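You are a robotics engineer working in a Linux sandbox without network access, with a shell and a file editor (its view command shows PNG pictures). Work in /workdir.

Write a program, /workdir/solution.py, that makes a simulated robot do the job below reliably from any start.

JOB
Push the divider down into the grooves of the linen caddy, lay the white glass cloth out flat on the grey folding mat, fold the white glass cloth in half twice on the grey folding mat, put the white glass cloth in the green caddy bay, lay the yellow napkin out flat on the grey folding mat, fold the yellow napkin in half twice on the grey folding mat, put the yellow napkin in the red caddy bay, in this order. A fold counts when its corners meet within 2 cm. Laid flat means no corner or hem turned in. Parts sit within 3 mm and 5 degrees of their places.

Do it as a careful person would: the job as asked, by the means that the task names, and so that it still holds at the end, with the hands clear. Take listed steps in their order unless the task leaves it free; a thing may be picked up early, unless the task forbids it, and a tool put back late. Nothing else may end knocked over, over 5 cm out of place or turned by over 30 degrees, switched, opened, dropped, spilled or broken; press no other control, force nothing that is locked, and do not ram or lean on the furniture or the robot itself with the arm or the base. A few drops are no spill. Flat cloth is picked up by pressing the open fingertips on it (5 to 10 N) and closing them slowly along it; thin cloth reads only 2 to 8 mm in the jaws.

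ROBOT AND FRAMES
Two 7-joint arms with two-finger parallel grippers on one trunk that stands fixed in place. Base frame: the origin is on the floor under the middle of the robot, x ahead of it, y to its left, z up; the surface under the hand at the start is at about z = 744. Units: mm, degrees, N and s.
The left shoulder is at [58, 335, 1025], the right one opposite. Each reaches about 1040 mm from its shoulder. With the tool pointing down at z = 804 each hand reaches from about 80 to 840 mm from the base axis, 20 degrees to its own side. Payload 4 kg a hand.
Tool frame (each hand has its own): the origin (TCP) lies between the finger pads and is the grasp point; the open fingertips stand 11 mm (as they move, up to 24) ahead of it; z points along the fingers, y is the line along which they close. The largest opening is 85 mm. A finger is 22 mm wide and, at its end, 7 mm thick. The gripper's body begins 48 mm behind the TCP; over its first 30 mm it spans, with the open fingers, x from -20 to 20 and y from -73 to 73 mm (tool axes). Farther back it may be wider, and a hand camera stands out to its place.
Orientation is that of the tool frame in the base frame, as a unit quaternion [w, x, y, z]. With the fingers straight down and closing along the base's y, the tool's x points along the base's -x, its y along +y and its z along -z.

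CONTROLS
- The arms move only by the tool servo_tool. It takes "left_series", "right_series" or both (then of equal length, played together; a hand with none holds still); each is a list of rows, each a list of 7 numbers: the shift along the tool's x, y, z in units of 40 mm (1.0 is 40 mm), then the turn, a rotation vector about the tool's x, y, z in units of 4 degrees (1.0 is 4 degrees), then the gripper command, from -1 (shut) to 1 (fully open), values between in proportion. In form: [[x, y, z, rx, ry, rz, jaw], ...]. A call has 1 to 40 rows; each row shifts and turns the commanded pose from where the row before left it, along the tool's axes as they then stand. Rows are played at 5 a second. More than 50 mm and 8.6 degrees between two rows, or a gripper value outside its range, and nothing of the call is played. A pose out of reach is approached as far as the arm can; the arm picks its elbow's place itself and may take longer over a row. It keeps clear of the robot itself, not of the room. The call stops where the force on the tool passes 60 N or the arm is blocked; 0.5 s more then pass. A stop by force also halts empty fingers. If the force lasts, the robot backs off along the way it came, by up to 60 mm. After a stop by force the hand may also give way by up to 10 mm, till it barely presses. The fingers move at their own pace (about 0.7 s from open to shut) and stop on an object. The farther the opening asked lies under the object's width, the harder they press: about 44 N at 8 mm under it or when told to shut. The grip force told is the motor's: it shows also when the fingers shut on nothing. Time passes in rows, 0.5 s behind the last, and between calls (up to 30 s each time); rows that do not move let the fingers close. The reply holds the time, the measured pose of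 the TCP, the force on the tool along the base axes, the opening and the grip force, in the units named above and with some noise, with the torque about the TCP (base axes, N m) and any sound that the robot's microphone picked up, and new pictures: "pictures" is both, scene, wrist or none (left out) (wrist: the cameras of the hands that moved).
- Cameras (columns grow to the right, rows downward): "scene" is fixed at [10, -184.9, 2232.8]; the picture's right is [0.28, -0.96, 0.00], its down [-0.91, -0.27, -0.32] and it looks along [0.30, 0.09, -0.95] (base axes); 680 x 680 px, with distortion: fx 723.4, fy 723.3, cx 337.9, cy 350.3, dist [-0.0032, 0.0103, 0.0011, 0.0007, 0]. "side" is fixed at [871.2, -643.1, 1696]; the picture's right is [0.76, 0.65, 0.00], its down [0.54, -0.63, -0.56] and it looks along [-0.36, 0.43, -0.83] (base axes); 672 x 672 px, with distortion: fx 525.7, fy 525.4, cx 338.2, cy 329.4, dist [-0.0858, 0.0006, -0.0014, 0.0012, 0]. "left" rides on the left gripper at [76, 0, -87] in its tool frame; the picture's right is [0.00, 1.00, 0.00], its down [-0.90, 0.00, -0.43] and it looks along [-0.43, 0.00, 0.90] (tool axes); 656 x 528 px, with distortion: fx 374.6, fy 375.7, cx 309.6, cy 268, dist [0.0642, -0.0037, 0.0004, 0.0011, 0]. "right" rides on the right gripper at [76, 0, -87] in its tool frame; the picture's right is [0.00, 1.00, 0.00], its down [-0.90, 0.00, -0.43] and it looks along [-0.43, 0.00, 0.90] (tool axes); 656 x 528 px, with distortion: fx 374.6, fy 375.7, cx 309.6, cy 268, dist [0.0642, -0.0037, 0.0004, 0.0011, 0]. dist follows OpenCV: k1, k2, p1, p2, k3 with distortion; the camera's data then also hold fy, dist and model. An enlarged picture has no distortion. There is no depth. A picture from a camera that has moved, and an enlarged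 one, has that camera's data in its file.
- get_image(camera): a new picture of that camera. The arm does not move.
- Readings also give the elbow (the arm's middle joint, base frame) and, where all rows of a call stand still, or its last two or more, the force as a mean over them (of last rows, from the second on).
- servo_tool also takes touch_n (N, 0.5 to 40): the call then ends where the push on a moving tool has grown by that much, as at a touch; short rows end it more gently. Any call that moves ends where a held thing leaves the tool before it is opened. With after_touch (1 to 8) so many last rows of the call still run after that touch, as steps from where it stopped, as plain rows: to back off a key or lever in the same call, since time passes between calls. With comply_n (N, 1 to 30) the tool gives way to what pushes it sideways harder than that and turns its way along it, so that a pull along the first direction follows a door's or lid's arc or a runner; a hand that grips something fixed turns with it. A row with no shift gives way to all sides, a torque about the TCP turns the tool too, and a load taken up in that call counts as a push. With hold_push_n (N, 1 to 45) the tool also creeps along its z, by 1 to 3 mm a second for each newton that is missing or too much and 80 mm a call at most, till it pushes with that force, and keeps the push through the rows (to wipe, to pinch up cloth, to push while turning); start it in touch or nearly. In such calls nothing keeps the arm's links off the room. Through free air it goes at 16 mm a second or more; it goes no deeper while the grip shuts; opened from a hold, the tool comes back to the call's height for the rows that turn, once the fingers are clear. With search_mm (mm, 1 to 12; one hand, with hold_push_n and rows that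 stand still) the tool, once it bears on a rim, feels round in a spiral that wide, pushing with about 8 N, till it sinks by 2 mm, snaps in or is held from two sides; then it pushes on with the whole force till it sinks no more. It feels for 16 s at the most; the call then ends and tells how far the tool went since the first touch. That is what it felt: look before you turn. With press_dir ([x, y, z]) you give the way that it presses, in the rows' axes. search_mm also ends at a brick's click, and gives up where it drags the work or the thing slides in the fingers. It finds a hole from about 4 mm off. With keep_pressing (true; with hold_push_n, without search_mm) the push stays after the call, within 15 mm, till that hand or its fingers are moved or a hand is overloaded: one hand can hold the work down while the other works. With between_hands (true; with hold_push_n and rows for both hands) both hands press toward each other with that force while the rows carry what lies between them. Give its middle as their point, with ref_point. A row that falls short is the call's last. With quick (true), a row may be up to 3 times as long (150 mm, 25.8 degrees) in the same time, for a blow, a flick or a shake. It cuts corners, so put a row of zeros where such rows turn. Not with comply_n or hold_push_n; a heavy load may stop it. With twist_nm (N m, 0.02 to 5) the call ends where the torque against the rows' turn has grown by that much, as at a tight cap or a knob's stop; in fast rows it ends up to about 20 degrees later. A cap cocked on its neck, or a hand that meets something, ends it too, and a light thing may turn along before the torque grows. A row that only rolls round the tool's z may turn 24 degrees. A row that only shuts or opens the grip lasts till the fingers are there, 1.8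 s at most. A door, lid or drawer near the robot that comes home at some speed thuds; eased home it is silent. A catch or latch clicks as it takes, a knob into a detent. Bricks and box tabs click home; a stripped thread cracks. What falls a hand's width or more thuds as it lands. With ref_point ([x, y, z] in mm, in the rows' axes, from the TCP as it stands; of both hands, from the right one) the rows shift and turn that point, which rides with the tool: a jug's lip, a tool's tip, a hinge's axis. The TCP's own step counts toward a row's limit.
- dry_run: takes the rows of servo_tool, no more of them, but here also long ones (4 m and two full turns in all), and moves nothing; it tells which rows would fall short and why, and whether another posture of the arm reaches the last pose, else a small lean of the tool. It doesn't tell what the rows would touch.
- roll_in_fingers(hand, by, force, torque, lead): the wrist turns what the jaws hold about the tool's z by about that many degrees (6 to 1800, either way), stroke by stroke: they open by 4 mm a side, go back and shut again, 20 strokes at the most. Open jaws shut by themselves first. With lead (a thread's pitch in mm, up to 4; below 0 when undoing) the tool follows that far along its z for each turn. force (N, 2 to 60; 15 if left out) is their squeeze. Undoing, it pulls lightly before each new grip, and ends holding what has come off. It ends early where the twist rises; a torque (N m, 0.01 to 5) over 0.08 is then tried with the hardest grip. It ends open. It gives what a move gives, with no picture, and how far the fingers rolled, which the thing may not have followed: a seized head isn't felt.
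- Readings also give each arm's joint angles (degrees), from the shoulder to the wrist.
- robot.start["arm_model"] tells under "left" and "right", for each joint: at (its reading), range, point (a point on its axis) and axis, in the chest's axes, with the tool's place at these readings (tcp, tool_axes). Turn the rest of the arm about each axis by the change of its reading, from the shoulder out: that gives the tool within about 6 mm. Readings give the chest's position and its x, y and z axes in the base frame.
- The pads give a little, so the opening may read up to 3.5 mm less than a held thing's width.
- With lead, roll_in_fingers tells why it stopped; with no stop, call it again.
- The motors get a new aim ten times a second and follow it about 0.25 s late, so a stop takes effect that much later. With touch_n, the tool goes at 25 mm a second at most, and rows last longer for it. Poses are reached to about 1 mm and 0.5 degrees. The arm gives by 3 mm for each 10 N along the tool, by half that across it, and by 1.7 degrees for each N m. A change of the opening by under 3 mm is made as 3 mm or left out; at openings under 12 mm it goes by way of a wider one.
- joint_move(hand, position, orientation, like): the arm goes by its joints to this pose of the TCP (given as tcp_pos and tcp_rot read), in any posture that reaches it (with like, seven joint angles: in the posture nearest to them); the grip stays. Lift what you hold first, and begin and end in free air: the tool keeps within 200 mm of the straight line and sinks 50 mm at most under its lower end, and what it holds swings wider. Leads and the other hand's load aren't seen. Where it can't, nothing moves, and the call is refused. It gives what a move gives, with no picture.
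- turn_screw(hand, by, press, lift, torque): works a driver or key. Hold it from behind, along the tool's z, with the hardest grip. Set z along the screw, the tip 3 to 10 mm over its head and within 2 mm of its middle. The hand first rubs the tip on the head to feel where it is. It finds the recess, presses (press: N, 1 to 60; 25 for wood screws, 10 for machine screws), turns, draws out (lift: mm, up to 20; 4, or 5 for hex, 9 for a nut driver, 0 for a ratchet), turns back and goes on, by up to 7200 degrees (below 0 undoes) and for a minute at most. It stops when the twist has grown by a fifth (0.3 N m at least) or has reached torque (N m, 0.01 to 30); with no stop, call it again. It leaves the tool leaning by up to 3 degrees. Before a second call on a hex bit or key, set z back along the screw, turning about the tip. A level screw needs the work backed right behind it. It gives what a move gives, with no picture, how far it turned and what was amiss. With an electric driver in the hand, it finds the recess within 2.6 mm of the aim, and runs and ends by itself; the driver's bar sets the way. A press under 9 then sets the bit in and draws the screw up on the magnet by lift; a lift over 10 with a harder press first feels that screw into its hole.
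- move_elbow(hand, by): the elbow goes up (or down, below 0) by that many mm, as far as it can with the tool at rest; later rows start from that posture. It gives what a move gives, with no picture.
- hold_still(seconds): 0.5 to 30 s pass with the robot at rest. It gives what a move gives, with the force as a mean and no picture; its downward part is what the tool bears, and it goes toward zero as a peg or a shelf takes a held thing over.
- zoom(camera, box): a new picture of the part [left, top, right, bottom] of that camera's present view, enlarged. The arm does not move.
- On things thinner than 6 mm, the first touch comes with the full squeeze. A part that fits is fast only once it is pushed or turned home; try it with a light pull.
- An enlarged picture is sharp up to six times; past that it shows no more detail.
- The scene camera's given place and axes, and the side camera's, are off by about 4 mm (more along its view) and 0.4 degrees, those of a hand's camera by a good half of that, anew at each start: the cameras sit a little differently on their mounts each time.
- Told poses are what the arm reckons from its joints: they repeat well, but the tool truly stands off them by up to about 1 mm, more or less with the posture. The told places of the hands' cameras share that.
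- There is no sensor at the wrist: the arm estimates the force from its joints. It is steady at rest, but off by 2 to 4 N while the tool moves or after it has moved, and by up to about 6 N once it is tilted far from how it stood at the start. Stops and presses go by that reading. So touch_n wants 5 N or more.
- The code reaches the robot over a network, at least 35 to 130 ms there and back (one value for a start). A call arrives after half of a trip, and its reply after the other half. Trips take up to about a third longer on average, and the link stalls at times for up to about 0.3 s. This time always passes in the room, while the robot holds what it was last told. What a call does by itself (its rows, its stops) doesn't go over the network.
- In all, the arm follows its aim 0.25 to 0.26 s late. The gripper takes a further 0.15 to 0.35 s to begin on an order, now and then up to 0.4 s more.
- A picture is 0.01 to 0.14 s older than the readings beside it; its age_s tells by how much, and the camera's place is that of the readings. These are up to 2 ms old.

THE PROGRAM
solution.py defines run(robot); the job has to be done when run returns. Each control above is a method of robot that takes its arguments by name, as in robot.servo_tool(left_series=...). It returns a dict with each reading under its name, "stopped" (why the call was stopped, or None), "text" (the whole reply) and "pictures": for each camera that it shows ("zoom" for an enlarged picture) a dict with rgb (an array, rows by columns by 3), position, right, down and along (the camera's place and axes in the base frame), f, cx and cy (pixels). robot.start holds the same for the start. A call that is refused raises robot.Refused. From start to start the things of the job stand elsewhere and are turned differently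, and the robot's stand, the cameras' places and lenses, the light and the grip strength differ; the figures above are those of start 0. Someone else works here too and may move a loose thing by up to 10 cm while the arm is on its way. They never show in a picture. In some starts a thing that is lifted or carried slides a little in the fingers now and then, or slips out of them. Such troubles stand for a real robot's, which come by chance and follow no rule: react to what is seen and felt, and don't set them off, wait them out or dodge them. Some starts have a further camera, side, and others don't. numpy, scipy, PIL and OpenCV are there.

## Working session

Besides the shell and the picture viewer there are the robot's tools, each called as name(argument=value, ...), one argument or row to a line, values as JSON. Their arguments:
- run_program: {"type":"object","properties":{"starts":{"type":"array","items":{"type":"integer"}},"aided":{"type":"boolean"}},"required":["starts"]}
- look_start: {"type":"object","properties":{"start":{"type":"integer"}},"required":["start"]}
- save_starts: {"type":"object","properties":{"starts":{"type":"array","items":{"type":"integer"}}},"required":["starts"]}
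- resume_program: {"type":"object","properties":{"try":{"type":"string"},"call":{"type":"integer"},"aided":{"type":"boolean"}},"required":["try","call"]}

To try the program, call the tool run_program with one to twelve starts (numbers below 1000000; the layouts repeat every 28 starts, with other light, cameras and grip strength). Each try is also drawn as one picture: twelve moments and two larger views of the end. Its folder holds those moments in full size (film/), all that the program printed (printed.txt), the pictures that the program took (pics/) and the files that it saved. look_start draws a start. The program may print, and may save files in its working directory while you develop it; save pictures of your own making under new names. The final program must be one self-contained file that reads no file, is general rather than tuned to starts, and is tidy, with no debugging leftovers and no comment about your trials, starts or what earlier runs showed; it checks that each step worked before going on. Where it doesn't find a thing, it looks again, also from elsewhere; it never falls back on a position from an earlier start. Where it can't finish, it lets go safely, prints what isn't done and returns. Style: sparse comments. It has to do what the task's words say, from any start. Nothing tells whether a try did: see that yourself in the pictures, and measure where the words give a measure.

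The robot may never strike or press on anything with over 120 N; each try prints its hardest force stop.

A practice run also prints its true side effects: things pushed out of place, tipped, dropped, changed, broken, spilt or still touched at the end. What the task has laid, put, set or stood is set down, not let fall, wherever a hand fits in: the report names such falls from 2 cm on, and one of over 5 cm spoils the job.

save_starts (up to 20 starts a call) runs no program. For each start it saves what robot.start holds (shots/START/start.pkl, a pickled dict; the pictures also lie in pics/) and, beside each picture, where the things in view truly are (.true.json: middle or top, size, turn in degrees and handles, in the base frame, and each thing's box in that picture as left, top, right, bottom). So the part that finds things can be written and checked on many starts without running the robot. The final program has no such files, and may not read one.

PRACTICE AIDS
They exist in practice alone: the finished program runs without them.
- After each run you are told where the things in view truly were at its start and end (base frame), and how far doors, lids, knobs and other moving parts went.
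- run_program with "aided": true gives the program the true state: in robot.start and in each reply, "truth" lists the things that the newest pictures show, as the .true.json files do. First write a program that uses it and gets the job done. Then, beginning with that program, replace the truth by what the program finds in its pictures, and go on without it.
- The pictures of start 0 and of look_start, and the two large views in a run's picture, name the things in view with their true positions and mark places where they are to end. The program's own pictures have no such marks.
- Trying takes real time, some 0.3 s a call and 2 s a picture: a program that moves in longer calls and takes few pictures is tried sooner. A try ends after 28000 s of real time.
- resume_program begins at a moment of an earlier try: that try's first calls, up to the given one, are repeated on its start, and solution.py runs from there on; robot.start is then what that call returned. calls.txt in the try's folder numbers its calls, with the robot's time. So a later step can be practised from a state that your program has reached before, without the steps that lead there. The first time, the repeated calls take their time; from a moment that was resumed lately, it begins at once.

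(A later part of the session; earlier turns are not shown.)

run_program(
  starts=[0,1,2,3,4,5,7,9,12,13,19,21],
  aided=true,
)

```text
start 0: the program ran to its end; ended at 287 s after 126 calls; force stops 0; side effects: none; picture: runs/061_start0/film.png
truly, at the start (base frame, mm): linen caddy middle [555.0, -443.0, 761.0], turned 88.0 degrees; divider middle [758.0, 33.0, 781.0], turned -91.0 degrees; white glass cloth middle [471.0, 290.0, 742.0], its own corners [[336.0, 484.0, 741.0], [319.0, 124.0, 738.0], [597.0, 101.0, 745.0], [615.0, 462.0, 741.0]], 100% lying open; grey folding mat top [535.0, -45.0, 744.0], turned -90.0 degrees; green caddy bay top [655.0, -447.0, 747.0], turned 88.0 degrees; yellow napkin middle [695.0, 288.0, 741.0], its own corners [[524.0, 430.0, 741.0], [553.0, 129.0, 745.0], [856.0, 152.0, 741.0], [826.0, 453.0, 742.0]], 100% lying open; red caddy bay top [455.0, -439.0, 747.0], turned 88.0 degrees; slotted rest middle [758.0, 33.0, 752.0], turned -91.0 degrees
truly, at the end (base frame, mm): linen caddy middle [555.0, -448.0, 761.0], turned 87.0 degrees; divider middle [758.0, 33.0, 781.0], turned -91.0 degrees; white glass cloth middle [354.0, 291.0, 696.0], its own corners [[339.0, 481.0, 586.0], [314.0, 124.0, 584.0], [450.0, 125.0, 745.0], [451.0, 452.0, 741.0]], 46% lying open; grey folding mat top [535.0, -45.0, 744.0], turned -90.0 degrees; green caddy bay top [655.0, -454.0, 747.0], turned 87.0 degrees; yellow napkin middle [583.0, -261.0, 748.0], its own corners [[476.0, -264.0, 745.0], [492.0, -224.0, 745.0], [496.0, -221.0, 745.0], [488.0, -222.0, 745.0]], 27% lying open; red caddy bay top [456.0, -442.0, 747.0], turned 87.0 degrees; leaflet middle [904.0, -344.0, 873.0], turned -87.0 degrees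; slotted rest middle [758.0, 33.0, 752.0], turned -91.0 degrees

start 1: the program ran to its end; ended at 349 s after 142 calls; force stops 0; side effects: glass cloth on the floor; picture: runs/061_start1/film.png
truly, at the start (base frame, mm): linen caddy middle [565.0, -583.0, 761.0], turned -84.0 degrees; divider middle [782.0, -137.0, 781.0], turned -112.0 degrees; white glass cloth middle [470.0, 184.0, 741.0], its own corners [[320.0, 367.0, 740.0], [331.0, 6.0, 741.0], [611.0, 7.0, 748.0], [599.0, 368.0, 741.0]], 100% lying open; grey folding mat top [535.0, -195.0, 744.0], turned -90.0 degrees; green caddy bay top [465.0, -593.0, 747.0], turned -84.0 degrees; yellow napkin middle [682.0, 192.0, 740.0], its own corners [[537.0, 360.0, 741.0], [515.0, 58.0, 741.0], [818.0, 31.0, 741.0], [839.0, 333.0, 742.0]], 100% lying open; red caddy bay top [664.0, -573.0, 747.0], turned -84.0 degrees; slotted rest middle [782.0, -137.0, 752.0], turned -112.0 degrees
truly, at the end (base frame, mm): linen caddy middle [565.0, -583.0, 761.0], turned -84.0 degrees; divider middle [782.0, -137.0, 781.0], turned -112.0 degrees; white glass cloth middle [282.0, 169.0, 17.0], its own corners [[340.0, 205.0, 1.0], [295.0, -42.0, 7.0], [139.0, 139.0, 47.0], [275.0, 380.0, 4.0]], 55% lying open; grey folding mat top [535.0, -195.0, 744.0], turned -90.0 degrees; green caddy bay top [465.0, -593.0, 747.0], turned -84.0 degrees; yellow napkin middle [523.0, -415.0, 749.0], its own corners [[428.0, -383.0, 747.0], [445.0, -363.0, 745.0], [442.0, -346.0, 745.0], [447.0, -364.0, 747.0]], 24% lying open; red caddy bay top [664.0, -573.0, 747.0], turned -84.0 degrees

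start 2: the program ran to its end; ended at 305 s after 133 calls; force stops 0; side effects: glass cloth on the floor; picture: runs/061_start2/film.png
truly, at the start (base frame, mm): linen caddy middle [530.0, -530.0, 761.0], turned -96.0 degrees; divider middle [734.0, -129.0, 781.0], turned -87.0 degrees; white glass cloth middle [439.0, 223.0, 741.0], its own corners [[290.0, 407.0, 741.0], [298.0, 47.0, 744.0], [579.0, 44.0, 748.0], [570.0, 405.0, 741.0]], 100% lying open; grey folding mat top [485.0, -145.0, 744.0], turned -90.0 degrees; green caddy bay top [430.0, -520.0, 747.0], turned -96.0 degrees; yellow napkin middle [729.0, 182.0, 741.0], its own corners [[581.0, 348.0, 741.0], [564.0, 46.0, 745.0], [867.0, 23.0, 741.0], [884.0, 325.0, 742.0]], 100% lying open; red caddy bay top [629.0, -540.0, 747.0], turned -96.0 degrees; slotted rest middle [734.0, -129.0, 752.0], turned -87.0 degrees
truly, at the end (base frame, mm): linen caddy middle [532.0, -547.0, 761.0], turned -94.0 degrees; divider middle [734.0, -129.0, 781.0], turned -87.0 degrees; white glass cloth middle [261.0, 205.0, 15.0], its own corners [[262.0, 290.0, 1.0], [254.0, 9.0, 7.0], [202.0, 129.0, 64.0], [292.0, 355.0, 4.0]], 33% lying open; grey folding mat top [485.0, -145.0, 744.0], turned -90.0 degrees; green caddy bay top [432.0, -540.0, 747.0], turned -94.0 degrees; yellow napkin middle [484.0, -350.0, 747.0], its own corners [[391.0, -296.0, 747.0], [407.0, -292.0, 745.0], [412.0, -289.0, 745.0], [401.0, -289.0, 745.0]], 26% lying open; red caddy bay top [631.0, -555.0, 747.0], turned -94.0 degrees

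start 3: the program ran to its end; ended at 302 s after 129 calls; force stops 1, the hardest at 60 N; side effects: glass cloth on the floor; picture: runs/061_start3/film.png
truly, at the start (base frame, mm): linen caddy middle [620.0, -468.0, 761.0], turned 78.0 degrees; divider middle [817.0, -36.0, 781.0], turned -87.0 degrees; white glass cloth middle [540.0, 294.0, 741.0], its own corners [[382.0, 471.0, 741.0], [408.0, 111.0, 747.0], [688.0, 123.0, 746.0], [662.0, 483.0, 741.0]], 100% lying open; grey folding mat top [585.0, -95.0, 744.0], turned -90.0 degrees; green caddy bay top [718.0, -489.0, 747.0], turned 78.0 degrees; yellow napkin middle [787.0, 273.0, 741.0], its own corners [[588.0, 372.0, 741.0], [686.0, 86.0, 746.0], [975.0, 178.0, 741.0], [877.0, 464.0, 742.0]], 100% lying open; red caddy bay top [522.0, -448.0, 747.0], turned 78.0 degrees
truly, at the end (base frame, mm): linen caddy middle [620.0, -469.0, 761.0], turned 78.0 degrees; divider middle [817.0, -36.0, 781.0], turned -87.0 degrees; white glass cloth middle [340.0, 276.0, 15.0], its own corners [[365.0, 384.0, 6.0], [370.0, 87.0, 4.0], [235.0, 163.0, 1.0], [285.0, 470.0, 1.0]], 44% lying open; grey folding mat top [585.0, -95.0, 744.0], turned -90.0 degrees; green caddy bay top [718.0, -490.0, 747.0], turned 78.0 degrees; yellow napkin middle [584.0, -293.0, 753.0], its own corners [[503.0, -246.0, 745.0], [526.0, -212.0, 745.0], [509.0, -225.0, 745.0], [528.0, -223.0, 746.0]], 23% lying open; red caddy bay top [522.0, -449.0, 747.0], turned 78.0 degrees

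start 4: the program ran to its end; ended at 316 s after 135 calls; force stops 1, the hardest at 60 N; side effects: none; picture: runs/061_start4/film.png
truly, at the start (base frame, mm): linen caddy middle [644.0, -452.0, 761.0], turned -87.0 degrees; divider middle [837.0, -29.0, 781.0], turned -100.0 degrees; white glass cloth middle [539.0, 287.0, 741.0], its own corners [[446.0, 505.0, 741.0], [357.0, 156.0, 733.0], [624.0, 77.0, 745.0], [715.0, 426.0, 742.0]], 100% lying open; grey folding mat top [585.0, -95.0, 744.0], turned -90.0 degrees; green caddy bay top [544.0, -457.0, 747.0], turned -87.0 degrees; yellow napkin middle [798.0, 272.0, 740.0], its own corners [[678.0, 458.0, 741.0], [616.0, 162.0, 741.0], [912.0, 94.0, 741.0], [973.0, 390.0, 742.0]], 100% lying open; red caddy bay top [744.0, -447.0, 747.0], turned -87.0 degrees
truly, at the end (base frame, mm): linen caddy middle [635.0, -428.0, 761.0], turned -90.0 degrees; divider middle [837.0, -29.0, 781.0], turned -100.0 degrees; white glass cloth middle [406.0, 283.0, 699.0], its own corners [[369.0, 480.0, 605.0], [376.0, 121.0, 583.0], [499.0, 117.0, 746.0], [517.0, 428.0, 741.0]], 47% lying open; grey folding mat top [585.0, -95.0, 744.0], turned -90.0 degrees; green caddy bay top [535.0, -428.0, 747.0], turned -90.0 degrees; yellow napkin middle [558.0, -235.0, 748.0], its own corners [[467.0, -186.0, 748.0], [483.0, -178.0, 745.0], [481.0, -177.0, 745.0], [469.0, -178.0, 745.0]], 26% lying open; red caddy bay top [735.0, -429.0, 747.0], turned -90.0 degrees

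start 5: the program ran to its end; ended at 299 s after 128 calls; force stops 0; side effects: glass cloth on the floor; picture: runs/061_start5/film.png
truly, at the start (base frame, mm): linen caddy middle [632.0, -492.0, 761.0], turned -97.0 degrees; divider middle [831.0, -66.0, 781.0], turned -92.0 degrees; white glass cloth middle [527.0, 323.0, 741.0], its own corners [[378.0, 507.0, 741.0], [387.0, 146.0, 741.0], [667.0, 144.0, 742.0], [657.0, 506.0, 741.0]], 100% lying open; grey folding mat top [585.0, -95.0, 744.0], turned -90.0 degrees; green caddy bay top [533.0, -479.0, 747.0], turned -97.0 degrees; yellow napkin middle [749.0, 239.0, 741.0], its own corners [[602.0, 406.0, 741.0], [584.0, 105.0, 746.0], [886.0, 79.0, 741.0], [905.0, 381.0, 742.0]], 100% lying open; red caddy bay top [731.0, -505.0, 747.0], turned -97.0 degrees
truly, at the end (base frame, mm): linen caddy middle [632.0, -492.0, 761.0], turned -97.0 degrees; divider middle [831.0, -66.0, 781.0], turned -92.0 degrees; white glass cloth middle [352.0, 303.0, 15.0], its own corners [[374.0, 377.0, 1.0], [390.0, 99.0, 11.0], [232.0, 240.0, 1.0], [372.0, 505.0, 1.0]], 40% lying open; grey folding mat top [585.0, -95.0, 744.0], turned -90.0 degrees; green caddy bay top [532.0, -480.0, 747.0], turned -97.0 degrees; yellow napkin middle [602.0, -292.0, 749.0], its own corners [[495.0, -273.0, 745.0], [532.0, -248.0, 745.0], [514.0, -251.0, 745.0], [501.0, -256.0, 745.0]], 26% lying open; red caddy bay top [731.0, -505.0, 747.0], turned -97.0 degrees; slotted rest middle [831.0, -66.0, 752.0], turned -92.0 degrees

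start 7: the program ran to its end; ended at 321 s after 139 calls; force stops 0; side effects: glass cloth on the floor; picture: runs/061_start7/film.png
truly, at the start (base frame, mm): linen caddy middle [581.0, -443.0, 761.0], turned -95.0 degrees; divider middle [755.0, -75.0, 781.0], turned -82.0 degrees; white glass cloth middle [482.0, 376.0, 741.0], its own corners [[370.0, 585.0, 741.0], [312.0, 229.0, 734.0], [585.0, 174.0, 743.0], [644.0, 530.0, 741.0]], 100% lying open; grey folding mat top [535.0, -45.0, 744.0], turned -90.0 degrees; green caddy bay top [481.0, -435.0, 747.0], turned -95.0 degrees; yellow napkin middle [729.0, 317.0, 740.0], its own corners [[606.0, 501.0, 741.0], [547.0, 205.0, 741.0], [844.0, 140.0, 741.0], [902.0, 437.0, 742.0]], 100% lying open; red caddy bay top [681.0, -452.0, 747.0], turned -95.0 degrees; slotted rest middle [755.0, -75.0, 752.0], turned -82.0 degrees
truly, at the end (base frame, mm): linen caddy middle [583.0, -461.0, 761.0], turned -93.0 degrees; divider middle [755.0, -75.0, 781.0], turned -82.0 degrees; white glass cloth middle [312.0, 368.0, 10.0], its own corners [[306.0, 560.0, 1.0], [341.0, 405.0, 1.0], [326.0, 177.0, 11.0], [165.0, 328.0, 1.0]], 46% lying open; grey folding mat top [535.0, -45.0, 744.0], turned -90.0 degrees; green caddy bay top [483.0, -456.0, 747.0], turned -93.0 degrees; yellow napkin middle [533.0, -260.0, 746.0], its own corners [[435.0, -238.0, 745.0], [456.0, -194.0, 745.0], [459.0, -193.0, 745.0], [457.0, -188.0, 746.0]], 28% lying open; red caddy bay top [683.0, -467.0, 747.0], turned -93.0 degrees; slotted rest middle [755.0, -75.0, 752.0], turned -82.0 degrees

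start 9: the program ran to its end; ended at 325 s after 137 calls; force stops 0; side effects: glass cloth on the floor; picture: runs/061_start9/film.png
truly, at the start (base frame, mm): linen caddy middle [516.0, -378.0, 761.0], turned -87.0 degrees; divider middle [706.0, -34.0, 781.0], turned -92.0 degrees; white glass cloth middle [408.0, 357.0, 741.0], its own corners [[255.0, 530.0, 720.0], [281.0, 171.0, 741.0], [560.0, 188.0, 747.0], [526.0, 548.0, 741.0]], 100% lying open; grey folding mat top [485.0, 5.0, 744.0], turned -90.0 degrees; green caddy bay top [416.0, -383.0, 747.0], turned -87.0 degrees; yellow napkin middle [656.0, 383.0, 741.0], its own corners [[463.0, 492.0, 741.0], [545.0, 201.0, 745.0], [839.0, 278.0, 741.0], [756.0, 569.0, 742.0]], 100% lying open; red caddy bay top [616.0, -373.0, 747.0], turned -87.0 degrees; slotted rest middle [706.0, -34.0, 752.0], turned -92.0 degrees; leaflet middle [857.0, -289.0, 873.0], turned -92.0 degrees
truly, at the end (base frame, mm): linen caddy middle [514.0, -368.0, 761.0], turned -86.0 degrees; divider middle [706.0, -34.0, 781.0], turned -92.0 degrees; white glass cloth middle [261.0, 362.0, 12.0], its own corners [[267.0, 420.0, 1.0], [289.0, 158.0, 1.0], [153.0, 265.0, 1.0], [243.0, 565.0, 2.0]], 43% lying open; grey folding mat top [485.0, 5.0, 744.0], turned -90.0 degrees; green caddy bay top [414.0, -375.0, 747.0], turned -86.0 degrees; yellow napkin middle [501.0, -176.0, 748.0], its own corners [[409.0, -141.0, 746.0], [418.0, -113.0, 745.0], [421.0, -110.0, 745.0], [412.0, -136.0, 745.0]], 27% lying open; red caddy bay top [613.0, -361.0, 747.0], turned -86.0 degrees; slotted rest middle [706.0, -34.0, 752.0], turned -92.0 degrees; leaflet middle [857.0, -289.0, 873.0], turned -92.0 degrees

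start 12: the program ran to its end; ended at 315 s after 136 calls; force stops 0; side effects: glass cloth on the floor; picture: runs/061_start12/film.png
truly, at the start (base frame, mm): linen caddy middle [592.0, -418.0, 761.0], turned -91.0 degrees; divider middle [741.0, -45.0, 781.0], turned -90.0 degrees; white glass cloth middle [478.0, 343.0, 741.0], its own corners [[307.0, 504.0, 732.0], [364.0, 149.0, 745.0], [642.0, 185.0, 743.0], [582.0, 542.0, 741.0]], 100% lying open; grey folding mat top [535.0, -45.0, 744.0], turned -90.0 degrees; green caddy bay top [492.0, -417.0, 747.0], turned -91.0 degrees; yellow napkin middle [744.0, 315.0, 741.0], its own corners [[668.0, 523.0, 741.0], [542.0, 248.0, 741.0], [815.0, 116.0, 741.0], [941.0, 391.0, 742.0]], 100% lying open; red caddy bay top [692.0, -419.0, 747.0], turned -91.0 degrees; slotted rest middle [741.0, -45.0, 752.0], turned -90.0 degrees
truly, at the end (base frame, mm): linen caddy middle [592.0, -418.0, 761.0], turned -91.0 degrees; divider middle [741.0, -45.0, 781.0], turned -90.0 degrees; white glass cloth middle [283.0, 341.0, 13.0], its own corners [[305.0, 443.0, 1.0], [313.0, 142.0, 7.0], [175.0, 238.0, 1.0], [256.0, 532.0, 1.0]], 46% lying open; grey folding mat top [535.0, -45.0, 744.0], turned -90.0 degrees; green caddy bay top [492.0, -417.0, 747.0], turned -91.0 degrees; yellow napkin middle [548.0, -245.0, 750.0], its own corners [[461.0, -195.0, 748.0], [470.0, -191.0, 745.0], [471.0, -191.0, 746.0], [455.0, -191.0, 745.0]], 24% lying open; red caddy bay top [692.0, -419.0, 747.0], turned -91.0 degrees; slotted rest middle [741.0, -45.0, 752.0], turned -90.0 degrees

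start 13: the program ran to its end; ended at 275 s after 119 calls; force stops 0; side effects: none; picture: runs/061_start13/film.png
truly, at the start (base frame, mm): linen caddy middle [479.0, -484.0, 761.0], turned -80.0 degrees; divider middle [658.0, -112.0, 781.0], turned -103.0 degrees; white glass cloth middle [384.0, 290.0, 741.0], its own corners [[221.0, 462.0, 740.0], [258.0, 103.0, 746.0], [538.0, 123.0, 744.0], [500.0, 482.0, 741.0]], 100% lying open; grey folding mat top [435.0, -95.0, 744.0], turned -90.0 degrees; green caddy bay top [381.0, -501.0, 747.0], turned -80.0 degrees; yellow napkin middle [615.0, 311.0, 740.0], its own corners [[423.0, 422.0, 741.0], [502.0, 131.0, 741.0], [797.0, 204.0, 741.0], [717.0, 496.0, 742.0]], 100% lying open; red caddy bay top [578.0, -468.0, 747.0], turned -80.0 degrees; slotted rest middle [658.0, -112.0, 752.0], turned -103.0 degrees; leaflet middle [814.0, -370.0, 873.0], turned -90.0 degrees
truly, at the end (base frame, mm): linen caddy middle [479.0, -495.0, 761.0], turned -81.0 degrees; divider middle [658.0, -112.0, 781.0], turned -103.0 degrees; white glass cloth middle [304.0, 290.0, 739.0], its own corners [[230.0, 430.0, 639.0], [250.0, 94.0, 742.0], [466.0, 194.0, 741.0], [401.0, 453.0, 741.0]], 69% lying open; grey folding mat top [435.0, -95.0, 744.0], turned -90.0 degrees; green caddy bay top [381.0, -511.0, 747.0], turned -81.0 degrees; yellow napkin middle [480.0, -320.0, 748.0], its own corners [[373.0, -294.0, 745.0], [397.0, -280.0, 745.0], [399.0, -276.0, 745.0], [385.0, -282.0, 745.0]], 25% lying open; red caddy bay top [578.0, -479.0, 747.0], turned -81.0 degrees; slotted rest middle [658.0, -112.0, 752.0], turned -103.0 degrees; leaflet middle [814.0, -370.0, 873.0], turned -90.0 degrees

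start 19: the program ran to its end; ended at 320 s after 137 calls; force stops 0; side effects: glass cloth on the floor; picture: runs/061_start19/film.png
truly, at the start (base frame, mm): linen caddy middle [573.0, -439.0, 761.0], turned -93.0 degrees; divider middle [757.0, 10.0, 781.0], turned -94.0 degrees; white glass cloth middle [486.0, 327.0, 741.0], its own corners [[359.0, 527.0, 741.0], [326.0, 168.0, 740.0], [604.0, 133.0, 746.0], [637.0, 493.0, 742.0]], 100% lying open; grey folding mat top [535.0, -45.0, 744.0], turned -90.0 degrees; green caddy bay top [473.0, -434.0, 747.0], turned -93.0 degrees; yellow napkin middle [740.0, 369.0, 740.0], its own corners [[613.0, 551.0, 741.0], [561.0, 253.0, 741.0], [859.0, 195.0, 741.0], [911.0, 493.0, 742.0]], 100% lying open; red caddy bay top [673.0, -443.0, 747.0], turned -93.0 degrees; slotted rest middle [757.0, 10.0, 752.0], turned -94.0 degrees
truly, at the end (base frame, mm): linen caddy middle [574.0, -448.0, 761.0], turned -92.0 degrees; divider middle [757.0, 10.0, 781.0], turned -94.0 degrees; white glass cloth middle [317.0, 350.0, 11.0], its own corners [[356.0, 552.0, 8.0], [345.0, 333.0, 1.0], [326.0, 135.0, 17.0], [295.0, 390.0, 16.0]], 33% lying open; grey folding mat top [535.0, -45.0, 744.0], turned -90.0 degrees; green caddy bay top [474.0, -444.0, 747.0], turned -92.0 degrees; yellow napkin middle [534.0, -256.0, 746.0], its own corners [[445.0, -193.0, 747.0], [461.0, -192.0, 745.0], [463.0, -194.0, 746.0], [456.0, -189.0, 745.0]], 27% lying open; red caddy bay top [674.0, -451.0, 747.0], turned -92.0 degrees

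start 21: the program ran to its end; ended at 305 s after 137 calls; force stops 0; side effects: glass cloth on the floor; picture: runs/061_start21/film.png
truly, at the start (base frame, mm): linen caddy middle [595.0, -411.0, 761.0], turned -89.0 degrees; divider middle [765.0, 37.0, 781.0], turned -94.0 degrees; white glass cloth middle [468.0, 374.0, 740.0], its own corners [[304.0, 528.0, 712.0], [362.0, 175.0, 741.0], [638.0, 223.0, 742.0], [564.0, 577.0, 741.0]], 100% lying open; grey folding mat top [535.0, -45.0, 744.0], turned -90.0 degrees; green caddy bay top [495.0, -413.0, 747.0], turned -89.0 degrees; yellow napkin middle [734.0, 304.0, 741.0], its own corners [[641.0, 505.0, 741.0], [538.0, 221.0, 741.0], [821.0, 112.0, 741.0], [924.0, 396.0, 742.0]], 100% lying open; red caddy bay top [695.0, -410.0, 747.0], turned -89.0 degrees; slotted rest middle [765.0, 37.0, 752.0], turned -94.0 degrees
truly, at the end (base frame, mm): linen caddy middle [613.0, -439.0, 761.0], turned -81.0 degrees; divider middle [765.0, 37.0, 781.0], turned -94.0 degrees; white glass cloth middle [283.0, 391.0, 13.0], its own corners [[349.0, 459.0, 1.0], [263.0, 223.0, 1.0], [167.0, 289.0, 1.0], [273.0, 598.0, 1.0]], 53% lying open; grey folding mat top [535.0, -45.0, 744.0], turned -90.0 degrees; green caddy bay top [514.0, -455.0, 747.0], turned -81.0 degrees; yellow napkin middle [542.0, -265.0, 746.0], its own corners [[454.0, -229.0, 747.0], [462.0, -197.0, 745.0], [464.0, -196.0, 745.0], [460.0, -220.0, 745.0]], 28% lying open; red caddy bay top [711.0, -422.0, 747.0], turned -81.0 degrees
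```

```bash
cd /workdir && ls runs | tail -15 && cat dev/e55.py && wc -l src/*.py
```

```text
060_start3
060_start4
060_start6
061_start0
061_start1
061_start12
061_start13
061_start19
061_start2
061_start21
061_start3
061_start4
061_start5
061_start7
061_start9

STARTS = [0, 1, 2, 3, 4, 5, 7, 9, 12, 13, 19, 21]
def drop_white(room):
    arms = room.arms; C = corners(arms, 'white'); p = at(C.mean(0) + X * 50, 743)
    arms.drag('left', p, -X * (p[0] - max(room.edge + 12, 262)), 6, 14, closing_along(Y))
def features(c):
    E = c.ledges(); o = c.outline
    log('feat E', I(E), 'L', I(np.array(o.spans(c.way, 40)) - c.breadth / 2), 'W', I(np.array(o.spans(left_of(c.way), 40)) - c.depth / 2), round(4 * c.share(), 2), 'fan', round(E[0] - 0.85 * E[1]), 'true', round(true_fan(c)))
    return E
def deck(c, n):
    for k in range(2):
        E = features(c); fan = E[0] - 0.85 * E[1]
        if -9 < fan < 7 or abs(fan) > 32: return
        way = c.outline.axis(c.way); line = left_of(way); half = c.breadth / 2
        nose = c.outline.edge(c.near + line * 30, way, 15)
        d = half - 28 - E[1] if fan < 0 or n % 2 else 55
        spot = c.outline.edge(nose - way * d, line, 8) - line * (12 + E[0] * d / (half - 48))
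        by = (fan + 2) * (way * 0.95 + line * d / half)
        log('VARIANT deck', round(fan), 'd', round(d), I([-by @ way, -by @ line]))
        c.arms.drag('right', at(spot, 752), by, 8, 3, upright(heading(line) + 180))
        c.see(350, MAT_TOP + 7)
    features(c)
GRIPS = dict(A=(9, 22, 0, 7, 12), B=(9, 22, 8, 0, 8), C=(16, 22, 0, 7, 12), D=(14, 28, 8, 0, 10))
def snap(arms): arms.call('get_image', camera='right')
def test_grip(c, name, pics):
    lean, rear, early, late, push = GRIPS[name]
    arms, outline = c.arms, c.outline
    c.way = way = outline.axis(c.way)
    front = outline.points[(outline.points - c.near) @ way > c.breadth / 8] @ left_of(way)
    middle = c.near + left_of(way) * ((front.min() + front.max()) / 2 - c.near @ left_of(way))
    nose = at(outline.edge(middle, way, 11), 747)
    frame = leaned(closing_along(way), way, lean); w0 = rear + 18 + early / 2
    def pose(back, w, lift=0.0): return nose - way * (back - w / 2) + UP * (2.3 * w / w0) + lift - tips_ahead(w) * frame[:, 2], frame, w
    arms.travel({'right': pose(rear, w0, UP * 28)}, 830)
    arms.follow({'right': [pose(rear, w0, UP * 22), pose(rear, w0, UP * 3)]})
    arms.press(['right'], push)
    sunk = arms.place('right') - pose(rear, w0)[0]
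    if pics: snap(arms)
    path = [pose(rear + early * k / 2, w0, sunk) for k in (1, 2) if early]
    path += [pose(rear + early + late * (1 - w / w0), w, sunk) for w in np.linspace(w0, 13, 6)[1:]]
    arms.follow({'right': path}, hold_push_n=push)
    if pics: snap(arms)
    if push > 10: arms.press(['right'], 4, 3)
    arms.grip(['right'], SHUT)
    if arms.now['right_finger_force'] < 15:
        arms.move({'right': (None, None, min(4, arms.width('right') + 2))}); arms.grip(['right'], SHUT)
    w = arms.width('right'); start = flat(arms.tip('right')); G0 = true_ab(c)
    f = closing_along(way)
    arms.follow({'right': [(at(start + way * s, z + TIP), f, SHUT) for s, z in ((10, 765), (40, 807))]}, step=15, **({'pictures': 'wrist'} if pics else {}))
    w2 = arms.width('right')
    arms.follow({'right': [(at(start + way * s, z + TIP), f, SHUT) for s, z in ((48, 790), (58, 759))]}, step=15)
    arms.move({'right': (arms.place('right') + way * 4 + UP * 2, None, 26)}, step=3)
    arms.shift(['right'], UP * 50)
    c.near = c.near + way * 58
    c.see(350, MAT_TOP + 7)
    D = true_ab(c) - G0
    log('GRIP', name, w, w2, 'sunk', round(sunk[2], 1))
def run(robot):
    room = Room(robot); n = STARTS.index(startno() % 28)
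    try:
        thing(room.arms, 'white'); room.get_bearings(); drop_white(room)
        linen = LINEN[1]; linen.spine_offset = (-3.5, 0)[n // 2 % 2]; log('VARIANT soff', linen.spine_offset)
        c = Cloth(room, linen); c.see(560, TABLE + 2); c.bring_within_reach(); c.lay()
        try: c.fold_across()
        except Misfold: pass
        c.fold_along()
        if np.ptp(true_ab(c), axis=0).max() > 70: return
        deck(c, n)
        for k in range(4): test_grip(c, 'ABCD'[(n + k * (1 if n // 4 % 2 else 3)) % 4], k == 0)
    except (Trouble, Misfold): pass
LIMIT[0] = 200
  318 src/cloth.py
  193 src/divider.py
   14 src/main.py
  327 src/motion.py
   58 src/room.py
  348 src/sight.py
 1258 total
```

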